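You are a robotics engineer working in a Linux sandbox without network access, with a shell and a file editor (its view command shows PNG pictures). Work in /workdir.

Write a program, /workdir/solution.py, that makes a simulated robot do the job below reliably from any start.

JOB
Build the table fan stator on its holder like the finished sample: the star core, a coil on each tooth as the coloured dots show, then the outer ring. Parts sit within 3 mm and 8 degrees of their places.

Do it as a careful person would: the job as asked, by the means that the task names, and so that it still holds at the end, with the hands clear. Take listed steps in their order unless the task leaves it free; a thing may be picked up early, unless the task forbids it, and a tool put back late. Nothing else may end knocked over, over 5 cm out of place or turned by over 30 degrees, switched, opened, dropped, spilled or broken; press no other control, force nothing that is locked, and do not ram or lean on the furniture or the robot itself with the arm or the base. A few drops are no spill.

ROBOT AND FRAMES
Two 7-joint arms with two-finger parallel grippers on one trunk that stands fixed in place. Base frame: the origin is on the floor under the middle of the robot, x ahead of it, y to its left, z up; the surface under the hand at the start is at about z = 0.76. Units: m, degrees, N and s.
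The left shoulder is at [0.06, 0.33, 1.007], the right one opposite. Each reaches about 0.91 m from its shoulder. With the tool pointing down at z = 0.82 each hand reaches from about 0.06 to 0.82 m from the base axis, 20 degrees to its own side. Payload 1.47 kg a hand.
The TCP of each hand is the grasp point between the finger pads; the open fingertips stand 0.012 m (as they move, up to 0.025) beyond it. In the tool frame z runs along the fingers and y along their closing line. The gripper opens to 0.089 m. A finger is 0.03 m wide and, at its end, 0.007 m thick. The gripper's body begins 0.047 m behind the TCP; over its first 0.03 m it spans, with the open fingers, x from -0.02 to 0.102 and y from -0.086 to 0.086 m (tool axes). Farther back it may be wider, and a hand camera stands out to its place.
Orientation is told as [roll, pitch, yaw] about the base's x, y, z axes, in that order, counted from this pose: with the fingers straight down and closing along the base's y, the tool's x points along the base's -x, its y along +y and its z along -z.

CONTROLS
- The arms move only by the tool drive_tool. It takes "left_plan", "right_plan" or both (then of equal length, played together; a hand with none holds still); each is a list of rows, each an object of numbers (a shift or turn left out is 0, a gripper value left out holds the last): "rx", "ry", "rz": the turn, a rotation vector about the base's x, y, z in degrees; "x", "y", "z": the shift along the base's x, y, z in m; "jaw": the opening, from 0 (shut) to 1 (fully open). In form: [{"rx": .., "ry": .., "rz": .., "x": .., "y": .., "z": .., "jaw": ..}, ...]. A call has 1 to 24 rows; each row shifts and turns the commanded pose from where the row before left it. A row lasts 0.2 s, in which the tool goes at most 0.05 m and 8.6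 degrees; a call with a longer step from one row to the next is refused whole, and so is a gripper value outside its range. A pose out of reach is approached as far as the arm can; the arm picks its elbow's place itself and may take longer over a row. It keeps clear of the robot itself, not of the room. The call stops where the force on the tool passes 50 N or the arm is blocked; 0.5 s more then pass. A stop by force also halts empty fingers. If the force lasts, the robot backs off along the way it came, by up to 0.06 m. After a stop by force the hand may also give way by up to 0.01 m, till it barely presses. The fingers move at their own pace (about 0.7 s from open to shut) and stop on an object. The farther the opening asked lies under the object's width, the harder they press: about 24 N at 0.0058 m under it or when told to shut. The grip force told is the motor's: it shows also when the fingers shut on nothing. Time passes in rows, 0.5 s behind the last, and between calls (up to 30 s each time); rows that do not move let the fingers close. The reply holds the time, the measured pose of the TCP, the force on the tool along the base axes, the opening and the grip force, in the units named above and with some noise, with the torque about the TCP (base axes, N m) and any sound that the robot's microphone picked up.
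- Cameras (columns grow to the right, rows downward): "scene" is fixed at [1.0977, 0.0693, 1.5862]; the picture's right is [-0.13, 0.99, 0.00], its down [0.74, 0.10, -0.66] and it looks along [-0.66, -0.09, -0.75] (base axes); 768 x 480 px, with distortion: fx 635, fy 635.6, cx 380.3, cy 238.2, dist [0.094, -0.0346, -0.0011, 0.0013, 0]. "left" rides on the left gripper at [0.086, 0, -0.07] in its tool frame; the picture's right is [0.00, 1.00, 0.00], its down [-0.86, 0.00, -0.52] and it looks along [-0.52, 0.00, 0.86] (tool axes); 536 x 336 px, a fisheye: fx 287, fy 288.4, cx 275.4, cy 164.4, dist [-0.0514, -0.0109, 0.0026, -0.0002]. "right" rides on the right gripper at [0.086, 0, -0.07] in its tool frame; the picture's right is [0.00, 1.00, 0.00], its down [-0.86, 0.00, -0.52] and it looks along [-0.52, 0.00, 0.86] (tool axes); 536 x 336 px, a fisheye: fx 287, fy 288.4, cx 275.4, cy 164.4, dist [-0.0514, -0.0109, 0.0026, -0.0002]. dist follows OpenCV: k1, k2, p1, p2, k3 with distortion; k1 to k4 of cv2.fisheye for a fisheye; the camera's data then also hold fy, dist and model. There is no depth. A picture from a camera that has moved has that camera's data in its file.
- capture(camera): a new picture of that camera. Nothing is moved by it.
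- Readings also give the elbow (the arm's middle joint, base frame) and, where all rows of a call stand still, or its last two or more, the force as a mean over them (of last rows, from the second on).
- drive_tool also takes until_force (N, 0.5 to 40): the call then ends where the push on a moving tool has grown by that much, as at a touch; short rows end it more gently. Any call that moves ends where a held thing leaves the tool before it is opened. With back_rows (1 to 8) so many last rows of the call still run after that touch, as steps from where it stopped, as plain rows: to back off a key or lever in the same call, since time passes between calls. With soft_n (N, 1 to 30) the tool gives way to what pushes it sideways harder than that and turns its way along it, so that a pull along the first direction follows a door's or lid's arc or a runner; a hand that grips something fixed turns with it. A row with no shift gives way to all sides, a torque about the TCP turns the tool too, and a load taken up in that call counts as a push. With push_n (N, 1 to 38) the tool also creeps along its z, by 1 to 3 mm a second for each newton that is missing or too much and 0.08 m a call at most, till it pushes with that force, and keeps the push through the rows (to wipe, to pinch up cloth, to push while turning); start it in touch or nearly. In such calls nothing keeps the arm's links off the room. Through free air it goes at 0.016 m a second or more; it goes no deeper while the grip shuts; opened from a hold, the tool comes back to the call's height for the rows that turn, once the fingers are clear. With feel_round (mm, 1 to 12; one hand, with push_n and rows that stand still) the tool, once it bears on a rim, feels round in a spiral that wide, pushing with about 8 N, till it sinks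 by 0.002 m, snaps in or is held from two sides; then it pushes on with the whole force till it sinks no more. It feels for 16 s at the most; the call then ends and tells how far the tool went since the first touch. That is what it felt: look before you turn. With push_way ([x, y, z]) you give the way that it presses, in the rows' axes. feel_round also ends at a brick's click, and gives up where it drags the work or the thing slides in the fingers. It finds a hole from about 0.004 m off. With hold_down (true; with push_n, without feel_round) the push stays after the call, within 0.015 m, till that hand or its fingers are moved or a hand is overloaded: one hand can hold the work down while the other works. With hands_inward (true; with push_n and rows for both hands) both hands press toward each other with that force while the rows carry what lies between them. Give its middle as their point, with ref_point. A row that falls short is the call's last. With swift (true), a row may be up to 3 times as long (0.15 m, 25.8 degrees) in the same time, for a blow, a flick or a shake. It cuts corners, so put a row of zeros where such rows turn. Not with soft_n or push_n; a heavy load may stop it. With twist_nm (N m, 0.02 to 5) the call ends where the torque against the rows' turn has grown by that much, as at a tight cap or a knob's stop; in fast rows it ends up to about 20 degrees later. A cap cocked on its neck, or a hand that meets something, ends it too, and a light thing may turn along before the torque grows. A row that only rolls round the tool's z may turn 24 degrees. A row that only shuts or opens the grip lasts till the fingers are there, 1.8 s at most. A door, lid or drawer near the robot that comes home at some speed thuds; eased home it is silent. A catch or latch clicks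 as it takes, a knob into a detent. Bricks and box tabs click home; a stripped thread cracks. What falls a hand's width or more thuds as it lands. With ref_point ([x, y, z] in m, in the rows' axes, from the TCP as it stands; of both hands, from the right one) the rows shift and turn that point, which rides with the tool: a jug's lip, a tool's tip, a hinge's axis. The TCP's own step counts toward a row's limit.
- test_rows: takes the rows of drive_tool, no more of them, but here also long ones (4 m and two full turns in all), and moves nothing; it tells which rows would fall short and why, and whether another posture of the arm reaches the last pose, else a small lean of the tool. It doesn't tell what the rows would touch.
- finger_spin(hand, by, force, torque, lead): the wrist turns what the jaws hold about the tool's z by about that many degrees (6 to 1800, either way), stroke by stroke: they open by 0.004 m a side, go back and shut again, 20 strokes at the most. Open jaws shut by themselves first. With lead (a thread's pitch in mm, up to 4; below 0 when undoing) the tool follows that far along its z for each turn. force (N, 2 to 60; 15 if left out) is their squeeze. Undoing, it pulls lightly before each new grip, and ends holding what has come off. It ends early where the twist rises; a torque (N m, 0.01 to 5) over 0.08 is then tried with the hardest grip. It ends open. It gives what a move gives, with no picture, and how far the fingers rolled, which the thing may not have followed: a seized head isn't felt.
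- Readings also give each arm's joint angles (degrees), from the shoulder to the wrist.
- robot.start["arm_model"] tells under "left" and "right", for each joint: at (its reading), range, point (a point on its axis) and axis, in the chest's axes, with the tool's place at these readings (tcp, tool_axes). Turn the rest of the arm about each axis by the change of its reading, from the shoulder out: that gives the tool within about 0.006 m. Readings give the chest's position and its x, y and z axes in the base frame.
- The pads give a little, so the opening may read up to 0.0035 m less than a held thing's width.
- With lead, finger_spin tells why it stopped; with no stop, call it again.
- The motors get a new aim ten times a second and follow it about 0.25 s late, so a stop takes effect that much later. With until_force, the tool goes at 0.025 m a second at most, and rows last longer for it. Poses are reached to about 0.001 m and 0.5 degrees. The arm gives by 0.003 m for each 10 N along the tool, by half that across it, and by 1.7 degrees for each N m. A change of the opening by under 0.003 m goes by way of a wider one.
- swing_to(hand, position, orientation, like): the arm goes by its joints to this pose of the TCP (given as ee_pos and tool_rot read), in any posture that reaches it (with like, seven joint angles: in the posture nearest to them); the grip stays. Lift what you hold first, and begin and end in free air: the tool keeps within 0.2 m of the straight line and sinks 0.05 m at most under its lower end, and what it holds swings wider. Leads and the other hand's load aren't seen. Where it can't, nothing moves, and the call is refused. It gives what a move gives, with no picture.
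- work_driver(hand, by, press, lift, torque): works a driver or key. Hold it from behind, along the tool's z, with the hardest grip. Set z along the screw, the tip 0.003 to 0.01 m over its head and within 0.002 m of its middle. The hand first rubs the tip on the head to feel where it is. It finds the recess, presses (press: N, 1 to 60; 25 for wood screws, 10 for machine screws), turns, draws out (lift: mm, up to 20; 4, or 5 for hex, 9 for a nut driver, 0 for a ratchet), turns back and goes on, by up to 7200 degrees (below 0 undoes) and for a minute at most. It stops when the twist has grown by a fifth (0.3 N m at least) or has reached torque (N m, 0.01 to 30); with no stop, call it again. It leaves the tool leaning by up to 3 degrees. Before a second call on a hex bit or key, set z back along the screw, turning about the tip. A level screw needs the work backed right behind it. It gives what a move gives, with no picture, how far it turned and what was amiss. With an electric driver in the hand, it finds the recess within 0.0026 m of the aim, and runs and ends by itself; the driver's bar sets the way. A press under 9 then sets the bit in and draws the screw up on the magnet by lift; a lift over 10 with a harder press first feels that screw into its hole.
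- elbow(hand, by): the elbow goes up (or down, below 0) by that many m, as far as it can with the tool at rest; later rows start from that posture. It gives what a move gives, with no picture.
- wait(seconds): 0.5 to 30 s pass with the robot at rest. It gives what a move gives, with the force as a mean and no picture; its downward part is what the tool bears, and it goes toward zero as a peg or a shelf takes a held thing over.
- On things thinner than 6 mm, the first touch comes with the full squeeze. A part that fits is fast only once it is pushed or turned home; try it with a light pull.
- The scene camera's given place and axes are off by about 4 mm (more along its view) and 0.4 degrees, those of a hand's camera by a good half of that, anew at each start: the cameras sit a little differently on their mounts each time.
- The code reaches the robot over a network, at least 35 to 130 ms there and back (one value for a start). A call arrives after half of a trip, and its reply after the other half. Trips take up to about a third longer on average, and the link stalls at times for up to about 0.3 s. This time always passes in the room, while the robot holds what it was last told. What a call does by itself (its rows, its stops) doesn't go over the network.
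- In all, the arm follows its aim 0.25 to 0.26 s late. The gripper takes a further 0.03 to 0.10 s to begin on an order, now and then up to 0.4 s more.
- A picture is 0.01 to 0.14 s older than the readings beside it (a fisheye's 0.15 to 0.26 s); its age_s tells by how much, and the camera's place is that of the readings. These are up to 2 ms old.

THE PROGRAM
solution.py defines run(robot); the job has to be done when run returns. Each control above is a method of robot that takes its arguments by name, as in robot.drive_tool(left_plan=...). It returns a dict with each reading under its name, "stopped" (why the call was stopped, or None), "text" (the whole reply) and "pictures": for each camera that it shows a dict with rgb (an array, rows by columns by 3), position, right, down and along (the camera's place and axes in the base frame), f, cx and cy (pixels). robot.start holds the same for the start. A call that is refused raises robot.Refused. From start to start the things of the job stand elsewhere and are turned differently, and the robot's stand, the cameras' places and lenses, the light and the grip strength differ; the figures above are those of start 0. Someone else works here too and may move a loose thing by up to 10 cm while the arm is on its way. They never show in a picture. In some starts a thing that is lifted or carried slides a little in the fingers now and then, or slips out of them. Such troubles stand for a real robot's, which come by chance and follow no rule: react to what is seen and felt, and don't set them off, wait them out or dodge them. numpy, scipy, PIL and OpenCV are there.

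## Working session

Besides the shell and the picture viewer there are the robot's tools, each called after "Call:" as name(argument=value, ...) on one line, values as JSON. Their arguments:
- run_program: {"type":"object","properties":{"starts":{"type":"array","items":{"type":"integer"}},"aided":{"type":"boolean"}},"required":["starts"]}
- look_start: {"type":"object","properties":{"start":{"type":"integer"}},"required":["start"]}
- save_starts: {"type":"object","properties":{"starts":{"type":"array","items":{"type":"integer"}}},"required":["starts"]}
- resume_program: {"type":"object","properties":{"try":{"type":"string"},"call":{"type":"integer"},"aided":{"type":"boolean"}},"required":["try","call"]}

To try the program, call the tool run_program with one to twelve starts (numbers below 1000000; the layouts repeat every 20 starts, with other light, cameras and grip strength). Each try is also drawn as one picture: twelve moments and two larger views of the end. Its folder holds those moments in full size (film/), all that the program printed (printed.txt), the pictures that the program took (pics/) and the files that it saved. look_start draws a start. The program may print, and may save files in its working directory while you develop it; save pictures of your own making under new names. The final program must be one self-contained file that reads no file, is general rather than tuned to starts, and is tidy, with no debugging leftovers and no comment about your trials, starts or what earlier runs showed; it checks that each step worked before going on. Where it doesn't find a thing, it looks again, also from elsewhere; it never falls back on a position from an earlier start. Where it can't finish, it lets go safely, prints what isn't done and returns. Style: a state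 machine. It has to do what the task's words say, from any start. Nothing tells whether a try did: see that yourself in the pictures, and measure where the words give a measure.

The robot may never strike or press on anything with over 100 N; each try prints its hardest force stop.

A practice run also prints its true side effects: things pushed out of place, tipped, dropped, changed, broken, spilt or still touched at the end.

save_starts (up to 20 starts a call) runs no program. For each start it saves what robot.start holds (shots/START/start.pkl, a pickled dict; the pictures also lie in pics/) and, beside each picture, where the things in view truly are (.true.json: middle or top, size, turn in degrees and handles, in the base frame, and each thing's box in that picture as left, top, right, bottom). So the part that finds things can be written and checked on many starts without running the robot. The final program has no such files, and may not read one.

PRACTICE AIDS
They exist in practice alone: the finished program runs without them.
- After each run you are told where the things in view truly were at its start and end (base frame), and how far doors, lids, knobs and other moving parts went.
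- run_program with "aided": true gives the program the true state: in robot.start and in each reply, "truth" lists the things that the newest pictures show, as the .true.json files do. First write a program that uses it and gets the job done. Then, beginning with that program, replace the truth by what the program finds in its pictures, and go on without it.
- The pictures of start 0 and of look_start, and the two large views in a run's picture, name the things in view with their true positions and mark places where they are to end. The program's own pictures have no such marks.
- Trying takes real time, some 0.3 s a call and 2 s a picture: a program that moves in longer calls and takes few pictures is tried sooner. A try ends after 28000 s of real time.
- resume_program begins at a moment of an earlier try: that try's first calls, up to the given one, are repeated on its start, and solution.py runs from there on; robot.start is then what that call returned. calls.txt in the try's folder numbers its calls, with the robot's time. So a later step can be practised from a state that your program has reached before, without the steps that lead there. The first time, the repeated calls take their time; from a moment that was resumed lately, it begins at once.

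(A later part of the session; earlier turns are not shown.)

```bash
cd /workdir && cat src/c_find.py src/d_arm.py
```

```text
# ------------------------------------------------------------------ the core and the ring, by their edges

SLIDE_AND_SPIN = np.eye(6)[[0, 1, 5]]       # how a thing that rests on a level surface can move
ANY_WAY = np.eye(6)


def polygon(points, spacing):
    """Points and tangents along a line of straight pieces, repeated eight times round the z axis."""
    places, tangents = [], []
        a, b = at_height(a, 0), at_height(b, 0)
        count = max(1, round(np.linalg.norm(b - a) / spacing))
        places += [a + (b - a) * (i + 0.5) / count for i in range(count)]
        tangents += [unit(b - a)] * count
    turns = [turn(yaw=yaw).T for yaw in range(0, 360, 45)]
    return np.concatenate([places @ t for t in turns]), np.concatenate([tangents @ t for t in turns])


def outline(kind):
    """The part's outline at half height: points, and tangents that have the metal on their left."""
    if kind == "core":
        shoulder, tooth = SHOULDER_WIDTH / 2, TOOTH_WIDTH / 2
        side = [(np.sqrt(CORE_HUB ** 2 - shoulder ** 2), -shoulder), (CORE_SHOULDER, -shoulder),
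                (CORE_SHOULDER, -tooth), (CORE_TIP, -tooth)]
        outer = polygon(side + [(x, -y) for x, y in side[::-1]], 0.003)
        inner = circle(CORE_BORE, 0, 40)
    else:
        half_flat = RING_BORE * np.tan(np.pi / 8)
        outer = circle(RING_RADIUS, 0, 96)
        inner = polygon([(RING_BORE, -half_flat), (RING_BORE, half_flat)], 0.0035)
    return np.concatenate([outer[0], inner[0]]), np.concatenate([outer[1], -inner[1]])


OUTLINES = {kind: outline(kind) for kind in ("core", "ring")}


def visible_outline(view, thing, foot):
    """The top edges and, with `foot`, the foot of every wall that the camera faces."""
    points, tangents = OUTLINES[thing.kind]
    eye = thing.pose.local(view.camera.point)
    facing = (np.cross(tangents, UP) * unit(eye - points)).sum(1) > 0.12 if foot else slice(0)
    return (np.concatenate([points + STACK / 2 * UP, points[facing] - STACK / 2 * UP]),
            np.concatenate([tangents, tangents[facing]]))


def fit_outline(views, thing, freedom, reaches=(5, 3, 2, 1.5), foot=True):
    """The core or ring laid on the edges in these views, and the share of its outline that is found."""
    def misses(pose):
        return np.concatenate([e.misses(pose) for e in edges])

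    for reach in reaches:
        edges = [match_edges(view, thing.pose, *visible_outline(view, thing, foot), reach) for view in views]
        weights, miss = np.concatenate([e.weights for e in edges]), misses(thing.pose)
        slopes = np.array([(misses(thing.pose.nudged(1e-5 * way)) - miss) / 1e-5 for way in freedom]).T
        step = np.zeros(len(freedom))
        for _ in range(8):
            trusted = slopes.T * weights / (1 + ((miss + slopes @ step) / (reach / 3)) ** 2)
            step = -np.linalg.solve(trusted @ slopes + 400 * np.eye(len(step)), trusted @ miss)
        thing = Thing(thing.kind, thing.pose.nudged(step @ freedom))
    shares = [(e.weights * (np.abs(e.misses(thing.pose)) < 1.0)).sum() / max(len(e.weights), 120) for e in edges]
    return thing, min(shares)


def outline_guesses(view, kind, grid, count):
    """The level poses, with the top face on the grid, at which the outline matches best."""
    light = cv2.GaussianBlur(view.plan(np.log(view.balanced.mean(2) + 20), grid), (0, 0), 0.8)
    along_x, along_y = np.gradient(light)
    slope = (along_x + 1j * along_y) * cv2.erode(view.plan(view.clear, grid), np.ones((5, 5)))
    field = slope ** 2 / (np.abs(slope) ** 2 + 0.03 ** 2)
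    half = int(np.ceil(RING_RADIUS / grid.step)) + 1
    yaws, scores = np.arange(0, 45, 3.0), []
    for yaw in yaws:
        points, tangents = (part @ turn(yaw=yaw).T for part in OUTLINES[kind])
        kernel = np.zeros((2 * half + 1, 2 * half + 1), complex)
        cells = np.round(points[:, :2] / grid.step).astype(int) + half
        np.add.at(kernel, tuple(cells.T), -(tangents[:, 0] + 1j * tangents[:, 1]) ** 2 / len(points))
        scores.append(sum(cv2.filter2D(part(field).astype(np.float32), -1, part(kernel).astype(np.float32),
                                       borderType=cv2.BORDER_CONSTANT) for part in (np.real, np.imag)))
    best_yaw = yaws[np.argmax(scores, axis=0)]
    return [Thing(kind, Pose.level(grid.points[cell] - STACK / 2 * UP, best_yaw[cell]))
            for cell in itertools.islice(grid.peaks(np.max(scores, axis=0), 0.15, 0.012), count)]


# ------------------------------------------------------------------ the coils, by their colours

WINDING = COIL - (0.0, 0.002, 0.002)
COIL_BORE = np.array([0.011, 0.021])
COPPER_BAND = (0.0036, 0.0066)      # on either side of the tape, from the coil's middle
RESTS = [np.eye(3), turn(pitch=90), turn(roll=90)]      # upright, on a flange, on its side


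class CoilSight:
    """Rays of a view round a place, each with what a coil's paint or its copper would gain by it."""

    def __init__(self, view, colour, centre, radius, count, hidden_below=0.0):
        self.eye, self.hidden_below = view.camera.point, hidden_below
        line = unit(centre - self.eye)
        across = unit(np.cross(line, view.camera.axes[:, 1]))
        index = np.arange(count)
        disc = radius * np.sqrt((index + 0.5) / count)[:, None] * heading(137.508 * index)[:, :2]
        points = centre + disc @ np.array([across, np.cross(line, across)])
        pixels = view.project(points)
        paints = sample(view.paints, pixels)
        own, copper = paints[:, COLOURS.index(colour)], paints[:, 2]
        lit = ramp(sample(view.balanced, pixels).max(1), 20, 50)
        foreign = (1 - own - copper) * lit
        self.shown = sample(view.clear, pixels)
        self.gains = np.array([own - foreign - 0.4 * copper, 0.8 * copper - foreign - 0.4 * own]) * self.shown
        self.rays = unit(points - self.eye).astype(np.float32)
        self.area = np.pi * radius ** 2 / count

    def cast(self, points, axes):
        """For coils at these poses: which rays hit them, and which of those meet copper."""
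        origin = np.einsum("ni,nij->jn", self.eye - points, axes).astype(np.float32)[..., None]
        rays = np.moveaxis(axes.astype(np.float32), -1, 0) @ self.rays.T + np.float32(1e-9)
        middle, stride = -origin / rays, 1 / np.abs(rays)

        def crossing(size):
            half = (size / 2).astype(np.float32)[:, None, None] * stride
            return (middle - half).max(0), (middle + half).min(0)

        def in_bore(depth):
            return ((np.abs(origin[1] + depth * rays[1]) < COIL_BORE[0] / 2)
                    & (np.abs(origin[2] + depth * rays[2]) < COIL_BORE[1] / 2))

        near, far = crossing(COIL)
        outer, inner = (np.abs(origin[0] + depth * rays[0]) for depth in (near, crossing(WINDING)[0]))
        wire = (np.maximum(outer, inner) < COPPER_BAND[1]) & (inner > COPPER_BAND[0])
        bore = in_bore(near)
        high = self.eye[2] + near * self.rays[:, 2] > self.hidden_below
        return (near < far) & high & ~(bore & in_bore(far)), wire | bore

    def scores(self, points, axes):
        hit, copper = self.cast(points, axes)
        return ((hit & ~copper) @ self.gains[0] + (hit & copper) @ self.gains[1]) * self.area

    def share(self, pose):
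        """How well the view agrees with a coil at this pose, up to 1."""
        hit = self.cast(pose.point[None], pose.axes[None])[0][0]
        seen = max(hit @ self.shown, 0.6 * hit.sum(), 1)
        return float(self.scores(pose.point[None], pose.axes[None])[0] / (seen * self.area))


def fit_coil(views, coil, freedom, shift=0.002, swing=8.0, rays=1500, hidden_below=0.0):
    """The coil moved to where the views agree best with it, their gain, and how well they agree."""
    sights = [CoilSight(view, coil.kind, coil.pose.point, 0.022 + 2 * shift, rays, hidden_below) for view in views]
    spread = freedom * np.repeat([shift, np.radians(swing)], 3)
    draws, pose = np.random.default_rng(0), coil.pose
    for scale in 0.72 ** np.arange(9):
        steps = draws.normal(size=(6 * len(freedom), len(freedom))) @ spread * scale
        steps = np.concatenate([steps, -steps])
        axes = Rotation.from_rotvec(steps[:, 3:]).as_matrix() @ pose.axes
        scores = sum(sight.scores(pose.point + steps[:, :3], axes) for sight in sights)
        pose = pose.nudged(steps[np.argsort(-scores)[:len(steps) // 7]].mean(0))
    gain = sum(sight.scores(pose.point[None], pose.axes[None])[0] for sight in sights)
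    return Thing(coil.kind, pose), gain, min(sight.share(pose) for sight in sights)


def resting_coil(views, colour, spot, floors, rays=1500):
    """The best fitting coil on the last view's line of sight to the spot, resting on one of the floors."""
    eye, fits = views[-1].camera.point, []
    sights = [CoilSight(view, colour, spot, 0.032, 600) for view in views]
    shifts = Grid((0, 0), 0.006, 0.003, 0.0).points.reshape(-1, 3)
    for floor, rest in itertools.product(floors, RESTS):
        z = floor + np.abs(rest[2]) @ COIL / 2
        centre = eye + (spot - eye) * (z - eye[2]) / (spot[2] - eye[2])
        axes = np.repeat([turn(yaw=yaw) @ rest for yaw in range(0, 180, 15)], len(shifts), axis=0)
        points = np.tile(centre + shifts, (12, 1))
        scores = sum(sight.scores(points, axes) for sight in sights)
        first = scores.argmax()
        second = np.where(np.abs(np.einsum("ij,nij->n", axes[first], axes) - 1) < 1.6, scores, -np.inf).argmax()
        fits += [(scores[i], Thing(colour, Pose(points[i], axes[i]))) for i in (first, second)]
    fits.sort(key=lambda fit: -fit[0])
    coil, _, share = max((fit_coil(views, coil, SLIDE_AND_SPIN, rays=rays) for _, coil in fits[:4]),
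                         key=lambda fit: fit[1])
    return coil, share


# ------------------------------------------------------------------ the arms

REACH = 0.712                       # from the shoulder to the wrist, seen from above
WRIST = 0.247                       # from the TCP back to the wrist
TWIST_LIMITS = (22.0, 338.0)
TRAVEL_HEIGHT = TABLE + 0.145       # the gripper's body passes over all that stands on the bench
BODY_BOXES = np.array([[[-0.025, -0.070, 0.047], [0.025, 0.070, 0.080]],
                       [[-0.045, -0.070, 0.080], [0.045, 0.070, 0.260]],
                       [[-0.115, -0.030, 0.055], [-0.020, 0.030, 0.120]]])


class Trouble(Exception):
    """A step did not work; the job goes on with a fresh look."""


class Arm:
    """Moves one hand to poses in the base frame, and takes its pictures."""

    def __init__(self, robot, name):
        self.robot, self.name, self.readings = robot, name, robot.start
        self.side = 1 if name == "left" else -1
        chest = Pose(np.array(robot.start["chest position"]), np.array(robot.start["chest axes"]).T)
        self.shoulder = chest.place(robot.start["arm_model"][name]["point"][0])
        self.mount = self.pose.inverse @ camera_pose(robot.start["pictures"][name])
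        self.aim = self.pose
        self.holding = None         # the width of what the fingers hold
        self.parked = False

    def reading(self, what):
        return self.readings[f"{self.name}_{what}"]

    @property
    def pose(self):
        return Pose(np.array(self.reading("ee_pos"), float), turn(*self.reading("tool_rot")))

    # -- what it can reach

    def azimuth(self, point):
        return bearing(point - self.shoulder)

    def twist(self, pose):
        """How far the last joint is wound from its stop, about."""
        return (self.side * (pose.yaw - self.azimuth(pose.point))) % 360

    def twisted(self, point, twist):
        """The fingers-down pose at this point with the last joint wound so far."""
        return Pose.level(point, self.azimuth(point) + self.side * twist)

    def stretch(self, pose):
        return level_distance(pose.place(WRIST * UP), self.shoulder)

    def reaches(self, pose):
        return 0.2 < self.stretch(pose) < REACH and TWIST_LIMITS[0] < self.twist(pose) < TWIST_LIMITS[1]

    def nearest(self, pose):
        """The pose within easy reach that is nearest to this one."""
        excess = max(0.0, self.stretch(pose) - (REACH - 0.01))
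        pose = pose.shifted(-excess * heading(self.azimuth(pose.point)))
        twist = self.twist(pose)
        correction = turn(yaw=self.side * (np.clip(twist, *TWIST_LIMITS) - twist))
        return Pose(pose.point, correction @ pose.axes)

    # -- moving

    def rows(self, start, end, step):
        """The rows from one pose to another; the last joint never passes its stop."""
        yaws = [self.azimuth(p.point) + self.side * self.twist(p) for p in (start, end)]
        leans = [Rotation.from_matrix(turn(yaw=-yaw) @ p.axes).as_rotvec(degrees=True)
                 for yaw, p in zip(yaws, (start, end))]
        shift, swing = end.point - start.point, np.hypot(yaws[1] - yaws[0], np.linalg.norm(leans[1] - leans[0]))
        count = int(np.ceil(max(np.linalg.norm(shift) / step, swing / 8.0, 1)))
        axes = (Rotation.from_euler("z", np.linspace(*yaws, count + 1)[:, None], degrees=True)
                * Rotation.from_rotvec(np.linspace(*leans, count + 1), degrees=True))
        return [dict(zip(("x", "y", "z", "rx", "ry", "rz"), map(float, (*shift / count, *rotation))))
                for rotation in (axes[1:] * axes[:-1].inv()).as_rotvec(degrees=True)]

    def drive(self, rows, **options):
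        """Plays the rows; tells whether they all ran."""
        for first in range(0, len(rows), 24):
            self.readings = self.robot.drive_tool(**{f"{self.name}_plan": rows[first:first + 24]}, **options)
            if self.readings["stopped"]:
                self.aim = self.pose
                break
        self.parked = False
        if self.holding and self.reading("width") < self.holding / 2:
            self.holding = None
            raise Trouble("the part slipped out of the fingers")
        return not self.readings["stopped"]

    def send(self, poses, step, opening=None, **options):
        rows = [row for a, b in zip([self.aim, *poses], poses) for row in self.rows(a, b, step)]
        if opening is not None:
            rows[0]["jaw"] = float(opening / FULL_OPENING)
        self.aim = poses[-1]
        return self.drive(rows, **options)

    def learn(self, share=0.3):
        """Lets the remembered aim follow the measured pose, so that no error adds up."""
        error = Rotation.from_matrix(self.pose.axes @ self.aim.axes.T).as_rotvec()
        self.aim = self.aim.nudged(share * np.concatenate([self.pose.point - self.aim.point, error]))

    def go(self, *poses, opening=None, step=0.04):
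        """A move through free air."""
        if not self.send(poses, step, opening):
            raise Trouble(f"the {self.name} arm was stopped: {self.readings['stopped']}")
        error = poses[-1].inverse @ self.pose
        if np.linalg.norm(error.point) > 0.008 or abs(wrap(error.yaw)) > 4 or error.tilt > 4:
            self.aim = self.pose
            raise Trouble(f"the {self.name} arm fell short")
        self.learn()

    def feel(self, pose, force, step=0.004):
        """A slow move that ends at a touch; tells whether it came through untouched."""
        through = self.send([pose], step, until_force=force)
        if through:
            self.learn()
        return through

    def settle(self, pose, watch=(1, 1, 1), tolerance=0.0004):
        """Small corrections until the hand is at the pose, along those of its axes that are watched."""
        for attempt in range(8):
            error = pose.point - self.pose.point
            if np.abs(error @ pose.axes * watch).max() < tolerance * (1 + attempt / 6):
                return
            self.send([Pose(self.aim.point + 0.7 * error, pose.axes)], 0.004)

    def rise(self, z):
        if self.aim.point[2] < z - 0.002:
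            self.go(self.aim.at_height(z), step=0.025)

    def travel(self, pose, opening=None):
        """Takes the empty hand to the pose, over everything on the bench."""
        self.rise(min(TRAVEL_HEIGHT, pose.point[2]))
        if abs(self.reading("joint angles")[2]) > 45:
            self.readings = self.robot.elbow(hand=self.name, by=0.15)
            self.aim = self.pose
        way = [self.aim.at_height(max(self.aim.point[2], TRAVEL_HEIGHT)),
               pose.at_height(max(pose.point[2], TRAVEL_HEIGHT))]
        near = level_distance(pose.point, self.aim.point) < 0.04 and abs(self.twist(pose) - self.twist(self.aim)) < 20
        self.go(*([] if near else way), pose, opening=opening)

    @property
    def rest(self):
        return self.twisted(np.array([0.40, self.side * 0.55, 1.0]), 90)

    def unwind(self):
        """Swings to the rest pose in the elbow-up posture that all other moves count on."""
        rest = self.rest
        like = [-self.side * self.azimuth(rest.point), 0, 0, 110, 0, 70, -90]
        self.readings = self.robot.swing_to(hand=self.name, position=rest.point.tolist(),
                                            orientation=[0, 0, wrap(rest.yaw)], like=like)
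        self.aim, self.parked = self.pose, True

    def park(self):
        if not self.parked:
            self.rise(self.rest.point[2])
            self.go(self.rest)
            self.parked = True

    # -- fingers and camera

    def open(self, opening):
        self.holding = None
        self.drive([{"jaw": float(opening / FULL_OPENING)}])

    def close_on(self, width):
        """Shuts the fingers; tells whether they hold something of this width."""
        self.drive([{"jaw": 0.0}])
        held = abs(self.reading("width") - width) < 0.0035
        self.holding = width if held else None
        return held

    def look(self):
        self.readings = self.robot.wait(seconds=0.5)
        picture = self.robot.capture(camera=self.name)["pictures"][self.name]
        return View(picture, self.pose @ self.mount, self.pose, self.reading("width"))
```

```bash
cd /workdir && cat src/e_plan.py src/f_job.py
```

```text
# ------------------------------------------------------------------ choosing how to move a part

CARRY_FOOT = TABLE + 0.054          # a carried part's underside clears the stator and the sample
COIL_ENTRY = 0.0635                 # a coil is set on the plate this far out, then slid inward
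BLOCKED = 100.0


@dataclass(frozen=True, eq=False)
class Grasp:
    held: Pose                      # the part in the hand's frame
    width: float                    # of what lies between the fingers
    opening: float                  # of the fingers on their way down


GRASPS = {
    "core": [Grasp(Pose.level((0, side * 0.0345, -0.022)), 0.0345, 0.050) for side in (1, -1)],
    "ring": [Grasp(Pose.level((0, side * 0.0562, -0.021)), 0.008, 0.026) for side in (1, -1)],
    "coil": [Grasp(Pose.level((-0.011, 0, -0.0287)), COIL[1], 0.033)],
}


@dataclass(frozen=True, eq=False)
class Move:
    cost: float
    arm: Arm
    thing: Thing                    # as it is known
    start: Pose                     # that one of its likenesses which the grasp refers to
    grasp: Grasp
    goal: Pose
    tooth: int = None

    @property
    def pick(self):
        return self.start @ self.grasp.held.inverse


def column(centre, radius, top):
    """Points on the skin of something round that stands on the table."""
    count = max(8, int(radius / 0.0006))
    return np.concatenate([circle(r, z, count)[0] for z in np.arange(top, TABLE, -0.008)
                           for r in (radius, radius * 0.7)]) + at_height(centre, 0)


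def skin(thing):
    """Points on a part's surface."""
    if thing.is_coil:
        points = np.array(list(itertools.product(*(np.linspace(-s / 2, s / 2, 5) for s in COIL))))
    else:
        radii = (CORE_BORE, CORE_TIP) if thing.kind == "core" else (RING_BORE, RING_RADIUS)
        points = np.concatenate([circle(r, z, 72)[0] for r in radii for z in (-STACK / 2, 0, STACK / 2)])
    return thing.pose.place(points)


def gap(hand, boxes, points):
    """The least distance from the points to boxes that ride on the hand."""
    points = hand.local(points[level_distance(points, hand.point) < 0.3])[:, None]
    outside = np.maximum(np.maximum(boxes[:, 0] - points, points - boxes[:, 1]), 0)
    return np.linalg.norm(outside, axis=-1).min(initial=1.0)


def pose_cost(arm, hand, opening, obstacles):
    """What speaks against putting the hand there: inf out of reach, BLOCKED where it would hit."""
    if not arm.reaches(hand):
        return np.inf
    fingers, body = gap(hand, finger_boxes(opening), obstacles), gap(hand, BODY_BOXES, obstacles)
    strain = ramp(arm.stretch(hand), 0.64, REACH) + ramp(abs(arm.twist(hand) - 180), 140, 160) / 2
    return (strain + 3 * ramp(fingers, 0.008, 0.0015) + 8 * ramp(body, 0.03, 0.0)
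            + BLOCKED * (fingers < 0.0015))


# ------------------------------------------------------------------ the job

class State(Enum):
    FIND_HOLDER = auto()
    CALIBRATE = auto()
    SURVEY = auto()
    CHOOSE = auto()
    APPROACH = auto()
    GRASP = auto()
    CARRY = auto()
    SEAT_CORE = auto()
    SEAT_COIL = auto()
    SEAT_RING = auto()
    RECOVER = auto()
    FINISH = auto()
    END = auto()


class Job:
    """The state machine: each state is the method of the same name, which returns the next state."""

    def __init__(self, robot):
        self.robot = robot
        self.arms = [Arm(robot, "right"), Arm(robot, "left")]
        self.holder = None
        self.colours = []           # of the dots, counted round from the holder's x
        self.fixed = np.zeros((0, 3))
        self.loose = []
        self.core = self.ring = None
        self.filled = set()
        self.move = self.held = None
        self.troubles = 0

    def run(self):
        state = State.FIND_HOLDER
        while state is not State.END:
            try:
                state = getattr(self, state.name.lower())()
            except Trouble as trouble:
                print(f"{state.name.lower()}: {trouble}")
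                state = State.RECOVER

    def use(self, arm):
        if arm is not self.arm:
            self.arm.park()
        self.arm = arm
        return arm

    # -- finding things

    def find_holder(self):
        views = [View(p) for p in self.robot.start["pictures"].values()]
        self.holder = next(filter(None, map(find_holder, views)), None)
        for arm in self.arms:
            arm.unwind()
        return State.CALIBRATE

    def calibrate(self):
        poses, all_views = [], []
        for arm in self.arms:
            self.use(arm)
            views, sightings = [], []
            for twist, offset in ((45, (-0.02, 0.05, -0.135)), (135, (-0.045, -0.01, -0.075)),
                                  (225, (-0.02, -0.05, -0.135)), (315, (-0.045, 0.01, -0.075))):
                hand = arm.twisted(self.holder.point, twist)
                arm.travel(arm.nearest(hand.shifted(-hand.axes @ offset)), opening=FULL_OPENING)
                view = arm.look()
                sighting = find_holder(view, self.holder.point[:2], (0.03, 0.03))
                if sighting:
                    views.append(view)
                    sightings.append(sighting)
            pose, arm.mount = calibrate(views, sightings, arm.mount)
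            poses.append(pose)
            all_views += views
            self.holder = pose
            self.overlook(arm)
        self.holder = Pose.level((poses[0].point + poses[1].point) / 2,
                                 poses[0].yaw + wrap(poses[1].yaw - poses[0].yaw, 45) / 2)
        self.colours = dot_colours(all_views, self.holder)
        print("holder", self.holder.point, self.holder.yaw, self.colours, poses[0].point - poses[1].point, [p.yaw for p in poses])
        return State.CHOOSE

    def overlook(self, arm):
        point = at_height(self.holder.point + (-0.075, arm.side * 0.2, 0), TABLE + 0.28)
        arm.travel(arm.nearest(arm.twisted(point, 25)), opening=0.0)
        self.note(arm.look())

    def survey(self):
        for arm in sorted(self.arms, key=lambda a: a is not self.arm):
            self.overlook(self.use(arm))
        return State.CHOOSE

    # -- choosing

    def obstacles(self, but):
        parts = [t for t in self.loose if t is not but]
        return np.concatenate([self.fixed, column(self.holder.point, PLATE_RADIUS, PLATE), *map(skin, parts)])

    def seat(self, tooth, radius=COIL_SEAT):
        """Where a coil belongs on this tooth."""
        yaw = self.core.yaw + 45.0 * tooth
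        return Pose.level(at_height(self.core.point + radius * heading(yaw), SEAT), yaw)

    def moves(self, thing, goals, tooth=None):
        """Every way of taking the thing to one of the goals."""
        obstacles = self.obstacles(thing)
        for arm, grasp in itertools.product(self.arms, GRASPS["coil" if thing.is_coil else thing.kind]):
            def costs(poses):
                hands = [p @ grasp.held.inverse for p in poses if p.tilt < 25]
                return [(pose_cost(arm, h, grasp.opening, obstacles), h) for h in hands]

            for (a, pick), (b, place) in itertools.product(costs(thing.likenesses()), costs(goals)):
                effort = (3 * level_distance(pick.point, place.point) + 0.3 * (arm is not self.arm)
                          + abs(arm.twist(pick) - arm.twist(place)) / 360)
                yield Move(a + b + effort, arm, thing, pick @ grasp.held, grasp, place @ grasp.held, tooth)

    def choose(self):
        def cheapest(moves):
            return min(moves, key=lambda move: move.cost)

        if self.ring:
            return State.FINISH
        if self.core and len(self.filled) < 8:
            coils = [t for t in self.loose if t.is_coil and t.pose.tilt < 10]
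            teeth = [k for k in range(8) if k not in self.filled]
            table = {(i, j): cheapest(self.moves(coil, [self.seat(k, COIL_ENTRY)], k))
                     for i, coil in enumerate(coils) for j, k in enumerate(teeth) if self.colours[k] == coil.kind}
            if not table:
                return State.FINISH
            costs = np.full((len(coils), len(teeth)), 1e4)
            for pair, move in table.items():
                costs[pair] = min(move.cost, 5 * BLOCKED)
            self.move = cheapest(table[pair] for pair in zip(*linear_sum_assignment(costs)) if pair in table)
        else:
            kind = "ring" if self.core else "core"
            thing = next((t for t in self.loose if t.kind == kind), None)
            if not thing:
                return State.FINISH
            goal = Thing(kind, (self.core or self.holder).at_height(SEAT))
            self.move = cheapest(self.moves(thing, goal.likenesses()))
        print("move", self.move.arm.name, self.move.thing.name, self.move.start.point, round(self.move.start.yaw), self.move.tooth, round(self.move.cost, 2))
        return State.APPROACH if self.move.cost < BLOCKED else State.FINISH

    # -- fetching

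    def approach(self):
        arm = self.use(self.move.arm)
        views = []
        for lift, ahead, allowed in ((0.070, 0.02, 0.012), (0.030, 0.0, 0.004)):
            above = self.move.pick.shifted(lift * UP + ahead * self.move.pick.axes[:, 0])
            arm.travel(arm.nearest(above), opening=self.move.grasp.opening)
            views.append(arm.look())
            thing = self.locate(views, Thing(self.move.thing.kind, self.move.start))
            if thing is None:
                raise Trouble(f"the {self.move.thing.name} is not where it was")
            self.loose = [thing if t is self.move.thing else t for t in self.loose]
            before = self.move.pick
            self.move = replace(self.move, thing=thing, start=thing.pose)
            if level_distance(before.point, self.move.pick.point) > allowed or not arm.reaches(self.move.pick):
                print("   moved", level_distance(before.point, self.move.pick.point))
                return State.CHOOSE
        return State.GRASP

    def grasp(self):
        arm, move = self.arm, self.move
        if not arm.feel(move.pick, force=5):
            raise Trouble(f"the fingers touched something on their way to the {move.thing.name}")
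        arm.settle(move.pick, tolerance=0.0006)
        if not arm.close_on(move.grasp.width):
            raise Trouble(f"the fingers did not get the {move.thing.name}")
        held = arm.pose.inverse @ move.start
        self.held = Pose(np.where((True, False, True), held.point, move.grasp.held.point), move.grasp.held.axes)
        self.loose = [t for t in self.loose if t is not move.thing]
        return State.CARRY

    def hand_for(self, pose):
        return pose @ self.held.inverse

    def carry(self):
        arm, move = self.arm, self.move
        half = COIL[2] / 2 if move.thing.is_coil else STACK / 2
        end = self.hand_for(move.goal.at_height(CARRY_FOOT + half))
        arm.go(arm.aim.at_height(end.point[2]), step=0.015)
        arm.go(end, step=0.03)
        return {"core": State.SEAT_CORE, "ring": State.SEAT_RING}.get(move.thing.kind, State.SEAT_COIL)

    def check_grip(self):
        view = self.arm.look()
        thing = self.locate_held(view, Thing(self.move.thing.kind, view.hand @ self.held))
        if thing:
            held = view.hand.inverse @ thing.pose
            print("   held shift", (held.point - self.held.point) * 1000, Rotation.from_matrix(held.axes @ self.held.axes.T).as_rotvec(degrees=True), self.arm.reading("width"))
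            if np.linalg.norm(held.point - self.held.point) > 0.0012:
                self.held = held

    # -- seating

    def seat_core(self):
        arm, goal = self.arm, self.move.goal
        self.check_grip()
        above = self.hand_for(goal.at_height(POST_TOP + STACK / 2 + 0.004))
        arm.go(above, step=0.01)
        arm.settle(above, watch=(1, 1, 0))
        arm.feel(arm.aim.shifted(-0.0105 * UP), force=8, step=0.002)
        foot = (arm.pose @ self.held).point[2] - STACK / 2
        print("   core foot", foot, arm.readings["stopped"])
        arm.open(0.044)
        arm.rise(TABLE + 0.11)
        core = self.locate([arm.look()], Thing("core", goal))
        if core is None or abs(core.pose.point[2] - SEAT) > 0.0015:
            raise Trouble("the core did not go down on its post")
        self.core = Pose.level(at_height(self.holder.point, SEAT), self.holder.yaw + wrap(core.pose.yaw - self.holder.yaw, 45))
        return State.CHOOSE

    def seat_coil(self):
        arm, tooth = self.arm, self.move.tooth
        self.check_grip()
        entry = self.hand_for(self.seat(tooth, COIL_ENTRY).shifted(0.0003 * UP))
        arm.go(entry.shifted(0.019 * UP), step=0.015)
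        print("   landed", arm.feel(entry, force=4))
        arm.settle(entry, watch=(0.3, 1, 1))
        inward = -entry.axes[:, 0]
        arm.feel(arm.aim.shifted((COIL_ENTRY - COIL_SEAT + 0.003) * inward), force=8, step=0.002)
        short = self.seat(tooth).local((arm.pose @ self.held).point)
        print("   pushed", short * 1000, arm.readings["stopped"], arm.reading("wrist_force"))
        arm.open(COIL[1] + 0.005)
        arm.rise(TABLE + 0.10)
        coil = self.locate([arm.look()], Thing(self.move.thing.kind, self.seat(tooth)))
        if coil is None or np.linalg.norm(coil.pose.point - self.seat(tooth).point) > 0.002:
            raise Trouble("the coil is not home")
        self.filled.add(tooth)
        return State.CHOOSE

    def seat_ring(self):
        arm, goal = self.arm, self.move.goal
        self.check_grip()
        above = self.hand_for(goal.at_height(PLATE + COIL[2] + STACK / 2 + 0.004))
        arm.go(above, step=0.01)
        arm.settle(above, watch=(1, 1, 0))
        arm.look()
        arm.feel(arm.aim.shifted(-0.0115 * UP), force=5, step=0.002)
        print("   ring foot", (arm.pose @ self.held).point[2] - STACK / 2, arm.readings["stopped"])
        arm.look()
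        arm.open(0.02)
        arm.rise(TABLE + 0.13)
        ring = self.locate([arm.look()], Thing("ring", goal))
        print("   ring", ring and (ring.pose.point - goal.point, ring.pose.tilt))
        self.ring = goal
        return State.CHOOSE

    def recover(self):
        self.troubles += 1
        self.arm.open(self.move.grasp.opening)
        self.arm.rise(TABLE + 0.13)
        self.arm.look()
        return State.SURVEY if self.troubles < 5 else State.FINISH

    def finish(self):
        self.arm.park()
        print("core", bool(self.core), "coils", len(self.filled), "ring", bool(self.ring))
        return State.END


def run(robot):
    Job(robot).run()
```

```bash
cd /workdir && cat dev_log.py dev_aid.py dv.py lg.py t5.py t3.py t1.py
```

```text
# ---------------- dev logging
import pickle as _pk, time as _time, traceback as _tb
np.set_printoptions(suppress=True, linewidth=200, precision=4)
_LOG = []
_TAG = ['']
class _Spy:
    def __init__(s, r): s.r = r; s.start = r.start; s.Refused = r.Refused; s.n = 0; s.cap = None; s.t = 0
    def __getattr__(s, k):
        def f(**a):
            r = getattr(s.r, k)(**a); s.n += 1; s.t = r.get('time_s', s.t)
            if k == 'capture': s.cap = r
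            odd = [x for x in r['text'].split('\n') if any(w in x for w in ('sound', 'heard', 'short', 'reach', 'slid', 'slip', 'left the'))]
            if odd and k != 'test_rows': print('      [%d %s %.1fs %s]' % (s.n, k, s.t, _TAG[0]), odd)
            return r
        return f
_look = Arm.look
def _logged_look(self):
    v = _look(self); v.truth = self.robot.cap.get('truth')
    p = {k: x for k, x in self.robot.cap['pictures'][self.name].items() if k != 'rgb'}
    j = _JOB[0]; m = j.move
    P = lambda p: p and (p.point, p.axes)
    _LOG.append(dict(tag=_TAG[0], call=self.robot.n, arm=self.name, picture=p, png=cv2.imencode('.png', v.rgb[..., ::-1])[1].tobytes(), hand=P(v.hand), mount=P(self.mount), opening=v.opening,
                     truth=v.truth, holder=P(j.holder), core=P(j.core), filled=set(j.filled), held=P(j.held) if self.holding else None, t=self.robot.t,
                     move=m and dict(kind=m.thing.kind, start=P(m.start), goal=P(m.goal), tooth=m.tooth)))
    return v
Arm.look = _logged_look
def _wrap(name):
    f = getattr(Job, name)
    def g(self):
        _TAG[0] = name
        if name in ('choose', 'survey', 'recover', 'finish'): print('-- %s call %d t=%.0f' % (name, self.robot.n, self.robot.t))
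        return f(self)
    setattr(Job, name, g)
for _s in State:
    if _s is not State.END: _wrap(_s.name.lower())
_JOB = []
def run(robot):
    t0 = _time.time(); c0 = _time.process_time()
    job = Job(_Spy(robot)); _JOB[:] = [job]; _LOG.clear()
    try:
        job.run()
    except Exception:
        print(_tb.format_exc())
    finally:
        _pk.dump(_LOG, open('log.pkl', 'wb'))
        print('real %.0f s, cpu %.0f s, robot %.0f s, %d calls, %d looks' % (_time.time() - t0, _time.process_time() - c0, job.robot.t, job.robot.n, len(_LOG)))


# ---------------- dev: truth instead of vision
def _things(truth):
    out = []
    for t in truth:
        k = {'star core': 'core', 'outer ring': 'ring', 'blue coil': 'blue', 'yellow coil': 'yellow'}.get(t['name'])
        if k:
            if t['tilt'] > 3: print('      tilted', t)
            out.append(Thing(k, Pose(np.array(t['centre'], float), turn(0, t['tilt'] if t['tilt'] > 30 else 0, t['yaw']))))
    return out
def _note(self, view):
    seen = [t for t in _things(view.truth) if not (level_distance(t.pose.point, self.holder.point) < 0.046 and abs(t.pose.point[2] - SEAT) < 0.002)]
    self.loose = [t for t in self.loose if not view.shows(t.pose.point) and not any(level_distance(t.pose.point, s.pose.point) < 0.01 for s in seen)] + seen
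    H = self.holder.point
    self.fixed = np.concatenate([column(H + (0.034, 0.325, 0), 0.061, 0.807), column(H + (0.034, 0.325, 0), 0.1, 0.774), column(H + (0.156, -0.266, 0), 0.08, 0.89), column(H + (0.156, -0.266, 0), 0.03, 0.95)])
def _locate(self, views, thing):
    c = [t for t in _things(views[-1].truth) if t.kind == thing.kind and level_distance(t.pose.point, thing.pose.point) < 0.025]
    if not c: return None
    t = min(c, key=lambda t: level_distance(t.pose.point, thing.pose.point))
    return Thing(t.kind, max(t.likenesses(), key=lambda p: np.trace(p.axes.T @ thing.pose.axes)))
Job.note = _note; Job.locate = _locate; Job.locate_held = lambda self, view, thing: _locate(self, [view], thing)
import sys,json,pickle,glob,os,time
for f in sorted(glob.glob('/workdir/src/[a-c]_*.py')): exec(compile(open(f).read(),f,'exec'))
np.set_printoptions(suppress=True,linewidth=200,precision=4)
def save(n,im): cv2.imwrite(n,np.ascontiguousarray(np.clip(im,0,255).astype(np.uint8)[...,::-1]))
def hand_of(r,h): return Pose(np.array(r[h+'_ee_pos']),turn(*r[h+'_tool_rot']))
def shot(i,c):
    s=pickle.load(open(f'/workdir/shots/{i}/start.pkl','rb')); p=s['pictures'][c]
    return View(p) if c=='scene' else View(p,None,hand_of(s,c),s[c+'_width'])
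def shot_truth(i):
    T={}
    for c in ('scene','left','right'):
        for t in json.load(open(f'/workdir/shots/{i}/pics/000_{c}.true.json'))['things']: T[(t['name'],tuple(t['centre']))]=t
    return list(T.values())
def tile(ims,cols):
    h=max(i.shape[0] for i in ims);w=max(i.shape[1] for i in ims)
    ims=[np.pad(i,((0,h-i.shape[0]),(0,w-i.shape[1]),(0,0))) for i in ims]
    while len(ims)%cols: ims.append(np.zeros_like(ims[0]))
    return np.vstack([np.hstack(ims[i:i+cols]) for i in range(0,len(ims),cols)])
from dv import *
KIND={'star core':'core','outer ring':'ring','blue coil':'blue','yellow coil':'yellow'}
def load(run):
    L=pickle.load(open(f'/workdir/runs/{run}/log.pkl','rb'))
    for l in L: l['run']=run
    return L
def P(p): return p and Pose(*p)
def view(l,mount=None):
    p=dict(l['picture']); p['rgb']=cv2.imdecode(np.frombuffer(l['png'],np.uint8),1)[...,::-1].copy()
    return View(p,P(l['hand'])@(mount or P(l['mount'])),P(l['hand']),l['opening'])
def things(l): return [Thing(KIND[t['name']],Pose.level(t['centre'],t['yaw'])) for t in l['truth'] or [] if t['name'] in KIND]
def label(im,t):
    im=np.ascontiguousarray(np.clip(im,0,255).astype(np.uint8)); cv2.putText(im,t,(3,12),0,0.42,(255,255,0)); return im
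def gam(im,g=0.7): return 255*(np.clip(im,0,255)/255.)**g
if __name__=='__main__':
    L=load(sys.argv[1]); a,b=int(sys.argv[2]),int(sys.argv[3])
    save('v/a.png',tile([label(gam(view(l).rgb),f"{l['call']} {l['tag']} {l['arm']}") for l in L if a<=l['call']<=b],3))
from t3 import *
rng=np.random.default_rng(1); R={}; ims=[]
def draw(v,t):
    im=gam(cv2.resize(v.balanced*1.2,None,fx=1.5,fy=1.5,interpolation=cv2.INTER_CUBIC)).astype(np.uint8)
    for u in (v.project(t.pose.place(visible_outline(v,t,True)[0]))+0.5)*1.5-0.5: cv2.circle(im,tuple((u*16).astype(int)),10,(255,0,0),-1,cv2.LINE_AA,4)
    c=np.clip((v.project(t.pose.point)*1.5).astype(int)-230,0,[804-460,504-460]); return im[c[1]:c[1]+460,c[0]:c[0]+460]
for run in RUNS:
    for l in load(run):
        m=l['move']
        if not m or m['kind'] in COLOURS or l['tag'] in('survey','recover'): continue
        v=view(l); t0=time.time(); kind=m['kind']; g=near(l,kind,m['start'][0]); tr=[t for t in l['truth'] if kind in t['name']][0]
        if l['tag']=='approach':
            G=outline_guesses(v,kind,Grid(g.pose.point[:2],0.13,0.0015,TABLE+STACK),1)
            t,s=fit_outline([v],G[0],SLIDE_AND_SPIN); k='high' if v.hand.point[2]>0.85 else 'low'
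        else:
            k='held' if l['held'] else 'seated'
            t,s=fit_outline([v],Thing(kind,g.pose.nudged(rng.uniform(-1,1,6)*[.002,.002,.002,.02,.02,.02])),ANY_WAY,reaches=(8,5,3,2,1.5),foot=k=='held' or kind=='core')
        e=[*((t.pose.point-g.pose.point)@v.hand.axes*1000),wrap(t.pose.yaw-g.pose.yaw,45),t.pose.tilt-tr['tilt'],s,time.time()-t0]; R.setdefault(kind+' '+k,[]).append(e)
        if run==RUNS[-2] and len(ims)<12: ims.append(label(draw(v,t),f"{k} {np.round(e[:6],1)}"))
for k in sorted(R): stat(k,R[k])
save('v/a.png',tile(ims,4))
from lg import *
RUNS=sys.argv[1:] or ['011_start0','012_start1','012_start2','012_start3','012_start4','012_start5','012_start14']
def stat(n,E):
    E=np.array(E); print(n,len(E),'mean',E.mean(0).round(2),'sd',E.std(0).round(2),'\n     min',E.min(0).round(2),'max',E.max(0).round(2))
def near(l,kind,p): return min([t for t in things(l) if t.kind==kind],key=lambda t:level_distance(t.pose.point,p))
def err(t,g,per=180):
    return [*(g.pose.local(t.pose.point)*1000),wrap(t.pose.yaw-g.pose.yaw,per),t.pose.tilt]
if __name__=='__main__':
  rng=np.random.default_rng(1); R={}
  for run in RUNS:
    for l in load(run):
        m=l['move']
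        if not m or m['kind'] not in COLOURS: continue
        v=view(l); t0=time.time()
        if l['tag']=='approach':
            g=near(l,m['kind'],m['start'][0]); g=Thing(g.kind,max(g.likenesses(),key=lambda p:np.trace(p.axes.T@v.hand.axes)).at_height(TABLE+COIL[2]/2))
            t,s=resting_coil([v],g.kind,g.pose.point+[*rng.uniform(-.004,.004,2),0],[TABLE])
            k='high' if v.hand.point[2]>0.85 else 'low'
        elif l['held']:
            g=Thing(m['kind'],v.hand@P(l['held'])); A=v.hand.axes
            F=np.zeros((3,6)); F[0,:3]=A[:,0];F[1,:3]=A[:,2];F[2,3:]=A[:,1]
            t,_,s=fit_coil([v],Thing(g.kind,g.pose.nudged(rng.uniform(-1,1,3)*[.003,.003,.1]@F)),F,rays=3000); k='held'
            R.setdefault('pitch,across',[]).append([np.degrees(np.arcsin((g.pose.axes.T@t.pose.axes)[0,2])),1000*np.cross(t.pose.point-g.pose.point,unit(g.pose.point-v.camera.point))@A[:,1]])
        elif l['tag']=='seat_coil':
            g=near(l,m['kind'],m['goal'][0]); g=Thing(g.kind,max(g.likenesses(),key=lambda p:np.trace(p.axes.T@v.hand.axes)).at_height(SEAT))
            t,_,s=fit_coil([v],Thing(g.kind,g.pose.nudged(rng.uniform(-1,1,3)*[.002,.002,.05]@SLIDE_AND_SPIN)),SLIDE_AND_SPIN,rays=3000,hidden_below=SEAT+0.009); k='seated'
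        else: continue
        e=err(t,g)+[s,time.time()-t0]; R.setdefault(k+' '+g.kind,[]).append(e)
        if np.abs(e[:3]).max()>3 or abs(e[3])>5 or s<0.4: print(run,l['call'],k,g.kind,np.round(e,2))
  for k in sorted(R): stat(k,R[k])
from dv import *
for i in range(20):
    T=shot_truth(i); H=np.array([t for t in T if 'sample' in t['name']][0]['centre'])-[0.034,0.325,0]
    o=f'{i:2d}'
    for c in ('scene','left','right'):
        t0=time.time(); v=shot(i,c); h=find_holder(v)
        o+=f' | {c} '+('None' if h is None else f'{((h.point-H)[:2]*1000).round()} {h.yaw:.1f} '+''.join((x or "-")[0] for x in dot_colours([v],h)))+f' {time.time()-t0:.2f}s'
    print(o)
for h in ('left','right'):
    RS=[pickle.load(open(f'runs/007_start0/{h}{i}.pkl','rb')) for i in range(18)]
    mount=hand_of(RS[0][0],h).inverse@camera_pose(RS[0][1]['pictures'][h])
    print([ (np.round(r[0][h+'_ee_pos'],3).tolist(),r[0][h+'_tool_rot']) for r in RS][:18:2])
    for sel in (range(18),[0,3,6,9],[1,4,7,10],[2,5,8,11],[12,13,14,15]):
        t0=time.time()
        V=[View(RS[i][1]['pictures'][h],hand_of(RS[i][0],h)@mount,hand_of(RS[i][0],h),RS[i][0][h+'_width']) for i in sel]
        S=[find_holder(v,(0.59,0),(0.02,0.02)) for v in V]
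        V=[v for v,s in zip(V,S) if s]; S=[s for s in S if s]
        r=calibrate(V,S,mount)
        print(h,len(V),r and (r[0].point,round(r[0].yaw,2),r[1].point*1000,Rotation.from_matrix(r[1].axes@mount.axes.T).as_rotvec(degrees=True),''.join((x or "-")[0] for x in dot_colours(V,r[0]))),time.time()-t0)
```

View /workdir/start0/pics/000_scene.png

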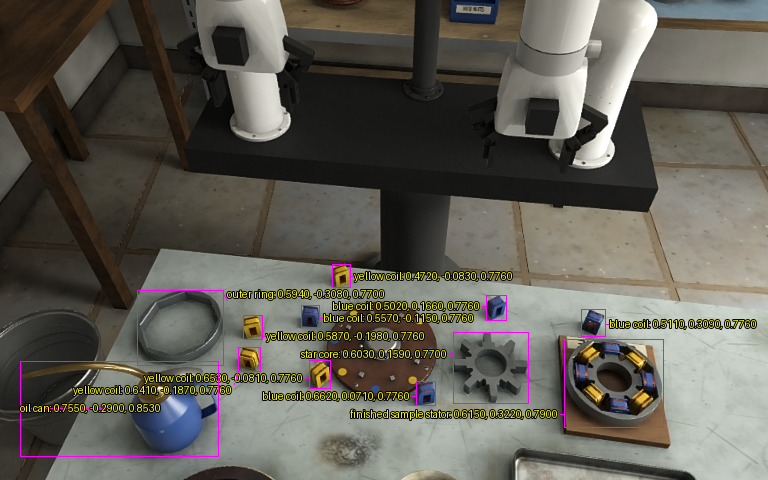

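```bash
cd /workdir && cat t6.py; ls runs runs/012_start5; python3 t5.py; python3 t1.py 2>&1 | head -22
```

```text
from t3 import *
# residual per edge group in mm (positive = real edge lies outside the model's metal), against viewing slope
for kind in ('core','ring'):
  G={}
  for run in RUNS:
    for l in load(run):
        m=l['move']
        if not m or m['kind']!=kind or l['tag']!='approach': continue
        v=view(l); g=near(l,kind,m['start'][0])
        if not v.shows(g.pose.point+0*UP) and kind=='ring': continue
        t=Thing(kind,g.pose.at_height(0.77))
        pts,tan=OUTLINES[kind]; n=np.cross(tan,UP); r=np.hypot(pts[:,0],pts[:,1]); rad=(n*unit(pts)).sum(1)
        if kind=='core': grp=np.where(rad<-0.9,'bore',np.where(rad>0.9,np.where(r>0.045,'tip','shoulder front'),np.where(r>0.0356,'tooth side','shoulder side')))
        else: grp=np.where(rad>0,'outer','inner')
        eye=t.pose.local(v.camera.point)
        for z,name in ((0.01,'top'),(-0.01,'foot')):
            p=pts+z*UP; ok=v.shows(t.pose.place(p)); e=match_edges(v,t.pose,p[ok],tan[ok],3)
            ms=e.misses(t.pose); e2=replace(e,points=e.points+1e-4*n[ok]); mm=-ms/((e2.misses(t.pose)-ms)/0.1)
            sl=((eye-p)*n).sum(1)/(eye[2]-z)
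            for gk,a,b,w in zip(grp[ok],mm,sl[ok],e.weights):
                if w>0.6 and (name=='top' or b>0.15): G.setdefault((gk,name),[]).append((b,a))
  for k in sorted(G):
    A=np.array(G[k]); print(kind,k,len(A),[ (round(float(np.median(A[(A[:,0]>=a)&(A[:,0]<b),1])),2) if ((A[:,0]>=a)&(A[:,0]<b)).sum()>8 else None) for a,b in ((-2,-.7),(-.7,-.4),(-.4,-.15),(-.15,.15),(.15,.4),(.4,.7),(.7,2))])
runs:
002_start4
003_start0
004_start0
005_start0
006_start0
007_start0
008_start0
009_start0
010_start0
011_start0
012_start1
012_start14
012_start2
012_start3
012_start4
012_start5

runs/012_start5:
calls.txt
film
film.png
log.pkl
pics
printed.txt
solution.py
core held 7 mean [-0.56  0.11  0.56  0.03  0.48  0.69  0.02] sd [0.36 0.09 0.42 0.31 0.23 0.03 0.  ] 
     min [-1.33 -0.03 -0.12 -0.37  0.15  0.65  0.02] max [-0.24  0.22  1.1   0.58  0.91  0.73  0.02]
core high 8 mean [-0.28  0.04 -0.   -0.03  0.    0.66  0.12] sd [0.39 0.4  0.   0.34 0.   0.04 0.01] 
     min [-0.86 -0.42 -0.   -0.53  0.    0.57  0.11] max [0.18 0.76 0.   0.48 0.   0.72 0.14]
core low 8 mean [-0.38  0.06 -0.   -0.13  0.    0.64  0.11] sd [0.33 0.35 0.   0.3  0.   0.04 0.  ] 
     min [-0.88 -0.47 -0.   -0.5   0.    0.58  0.11] max [0.04 0.64 0.   0.5  0.   0.71 0.12]
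core seated 7 mean [-0.95  0.22  1.4   0.07  0.34  0.76  0.02] sd [0.23 0.42 0.13 0.2  0.22 0.04 0.  ] 
     min [-1.38 -0.68  1.17 -0.15  0.08  0.7   0.02] max [-0.64  0.8   1.6   0.49  0.7   0.8   0.02]
ring held 18 mean [-0.3   0.53 -0.71  0.79  0.03  0.68  0.02] sd [0.46 0.97 1.21 1.93 0.41 0.06 0.  ] 
     min [-1.09 -0.5  -2.68 -3.45 -0.62  0.58  0.02] max [0.55 2.73 1.18 5.89 1.16 0.77 0.03]
ring high 7 mean [-0.5  -0.3  -0.    1.    0.    0.62  0.11] sd [0.24 0.34 0.   2.5  0.   0.02 0.  ] 
     min [-0.92 -0.84 -0.   -2.74  0.    0.6   0.11] max [-0.14  0.3   0.    5.42  0.    0.65  0.12]
ring low 7 mean [-0.53 -0.2  -0.    2.86  0.    0.62  0.11] sd [0.39 0.46 0.   2.58 0.   0.04 0.  ] 
     min [-1.17 -0.8  -0.   -0.08  0.    0.58  0.11] max [0.12 0.76 0.   7.25 0.   0.71 0.12]
ring seated 6 mean [-1.01 -0.44  0.92 -0.02  0.88  0.78  0.02] sd [0.68 0.14 0.35 0.48 0.6  0.06 0.  ] 
     min [-1.62 -0.67  0.49 -0.84  0.31  0.65  0.02] max [ 0.36 -0.25  1.46  0.65  2.11  0.83  0.02]
 0 | scene [11.  7.] 0.0 bybybyby 0.21s | left [5. 3.] 0.0 -ybybyby 0.16s | right [ 3. -1.] 0.0 bybybyby 0.19s
 1 | scene [-2. -2.] 0.0 bybybyby 0.16s | left [-6. -2.] 0.0 bybybyby 0.15s | right [-2. -4.] 0.0 bybybyby 0.22s
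 2 | scene [2. 2.] 0.0 bybybyby 0.17s | left [ 0. -2.] 0.0 bybybyb- 0.18s | right [2. 0.] 0.0 bybybyby 0.19s
 3 | scene [-4. -2.] 0.0 bybybyby 0.18s | left [-4. -2.] 0.0 bybybyby 0.15s | right [2. 2.] 0.0 -ybybyby 0.22s
 4 | scene [ 4. -4.] 0.0 bybybyby 0.20s | left [ 0. -2.] 0.0 bybybyby 0.22s | right [-2. -4.] 0.0 bybybyby 0.21s
 5 | scene [4. 4.] 0.0 bybybyby 0.24s | left [4. 2.] 0.0 bybybyby 0.17s | right [-2.  4.] 0.0 bybybyb- 0.22s
 6 | scene [2. 0.] 0.0 bybybyby 0.15s | left [-6.  0.] 0.0 bybybyby 0.16s | right [-4.  0.] 0.0 bybybyby 0.22s
 7 | scene [ -6. -14.] 0.0 bybybyby 0.20s | left [-2. -2.] 0.0 bybybyby 0.15s | right [ 0. -0.] 0.0 bybybyby 0.18s
 8 | scene [ 2. -6.] 0.0 bybybyby 0.15s | left [-2.  0.] 0.0 bybybyby 0.20s | right [2. 4.] 0.0 bybybyby 0.17s
 9 | scene [-4.  6.] 0.0 bybybyby 0.18s | left [-6. -2.] 0.0 bybybyby 0.21s | right [-2. -2.] 0.0 bybybyby 0.20s
10 | scene None 0.15s | left [ 0. -2.] 0.0 bybybyby 0.15s | right [ 2. -2.] 0.0 bybybyby 0.21s
11 | scene [-4. -4.] 0.0 bybybyby 0.19s | left [ 2. -2.] 0.0 bybybyby 0.16s | right [-2. -6.] 0.0 bybybyby 0.18s
12 | scene [-11.  -5.] 0.0 bybybyby 0.18s | left [-9. -7.] 0.0 bybybyby 0.17s | right [ -5. -13.] 0.0 bybybyby 0.16s
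13 | scene [-2. -4.] 0.0 bybybyby 0.17s | left [-4. -4.] 0.0 bybybyby 0.21s | right [-4. -2.] 0.0 bybybyby 0.20s
14 | scene [-10.   0.] 0.0 bybybyby 0.21s | left [ 0. -4.] 1.5 ---ybyby 0.18s | right [2. 4.] 0.0 bybybyby 0.19s
15 | scene [-4. -6.] 0.0 bybybyby 0.18s | left [-2. -2.] 0.0 bybybyby 0.15s | right [-2.  2.] 0.0 b-bybyby 0.22s
16 | scene [ 4. -8.] 0.0 bybybyby 0.17s | left [ 0. -4.] 0.0 bybybyby 0.15s | right [0. 0.] 0.0 bybybyby 0.20s
17 | scene [-2.  0.] 0.0 bybybyby 0.21s | left [ 0. -2.] 0.0 bybybyby 0.21s | right [ 0. -2.] 0.0 bybybyby 0.18s
18 | scene [ 1. 14.] 0.0 bybybyby 0.15s | left [-3.  8.] 0.0 -ybybyby 0.18s | right [-3.  2.] 0.0 b-bybyby 0.19s
19 | scene [  0. -14.] 0.0 bybybyby 0.21s | left [-2. -2.] 0.0 bybybyby 0.21s | right [-4.  2.] 0.0 bybybyby 0.20s
[([0.591, 0.001, 0.841], [0.0, 0.0, 0.0]), ([0.619, -0.023, 0.829], [0.0, 0.0, 0.0]), ([0.583, -0.048, 0.899], [0.1, -0.2, 44.9]), ([0.59, 0.0, 0.841], [0.2, -0.1, 90.1]), ([0.61, 0.029, 0.831], [0.2, -0.1, 90.1]), ([0.64, -0.008, 0.9], [0.1, 0.1, 135.0]), ([0.59, 0.001, 0.84], [0.0, 0.1, 179.9]), ([0.559, 0.022, 0.832], [0.0, 0.1, 179.9]), ([0.596, 0.049, 0.9], [-0.1, 0.1, -135.2])]
left 18 (array([0.59  , 0.0005, 0.77  ]), 0.06, array([-82.2624,  -2.12  ,  67.5092]), array([0.0277, 0.0024, 0.0687]), 'bybybyby') 1.273611068725586
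```

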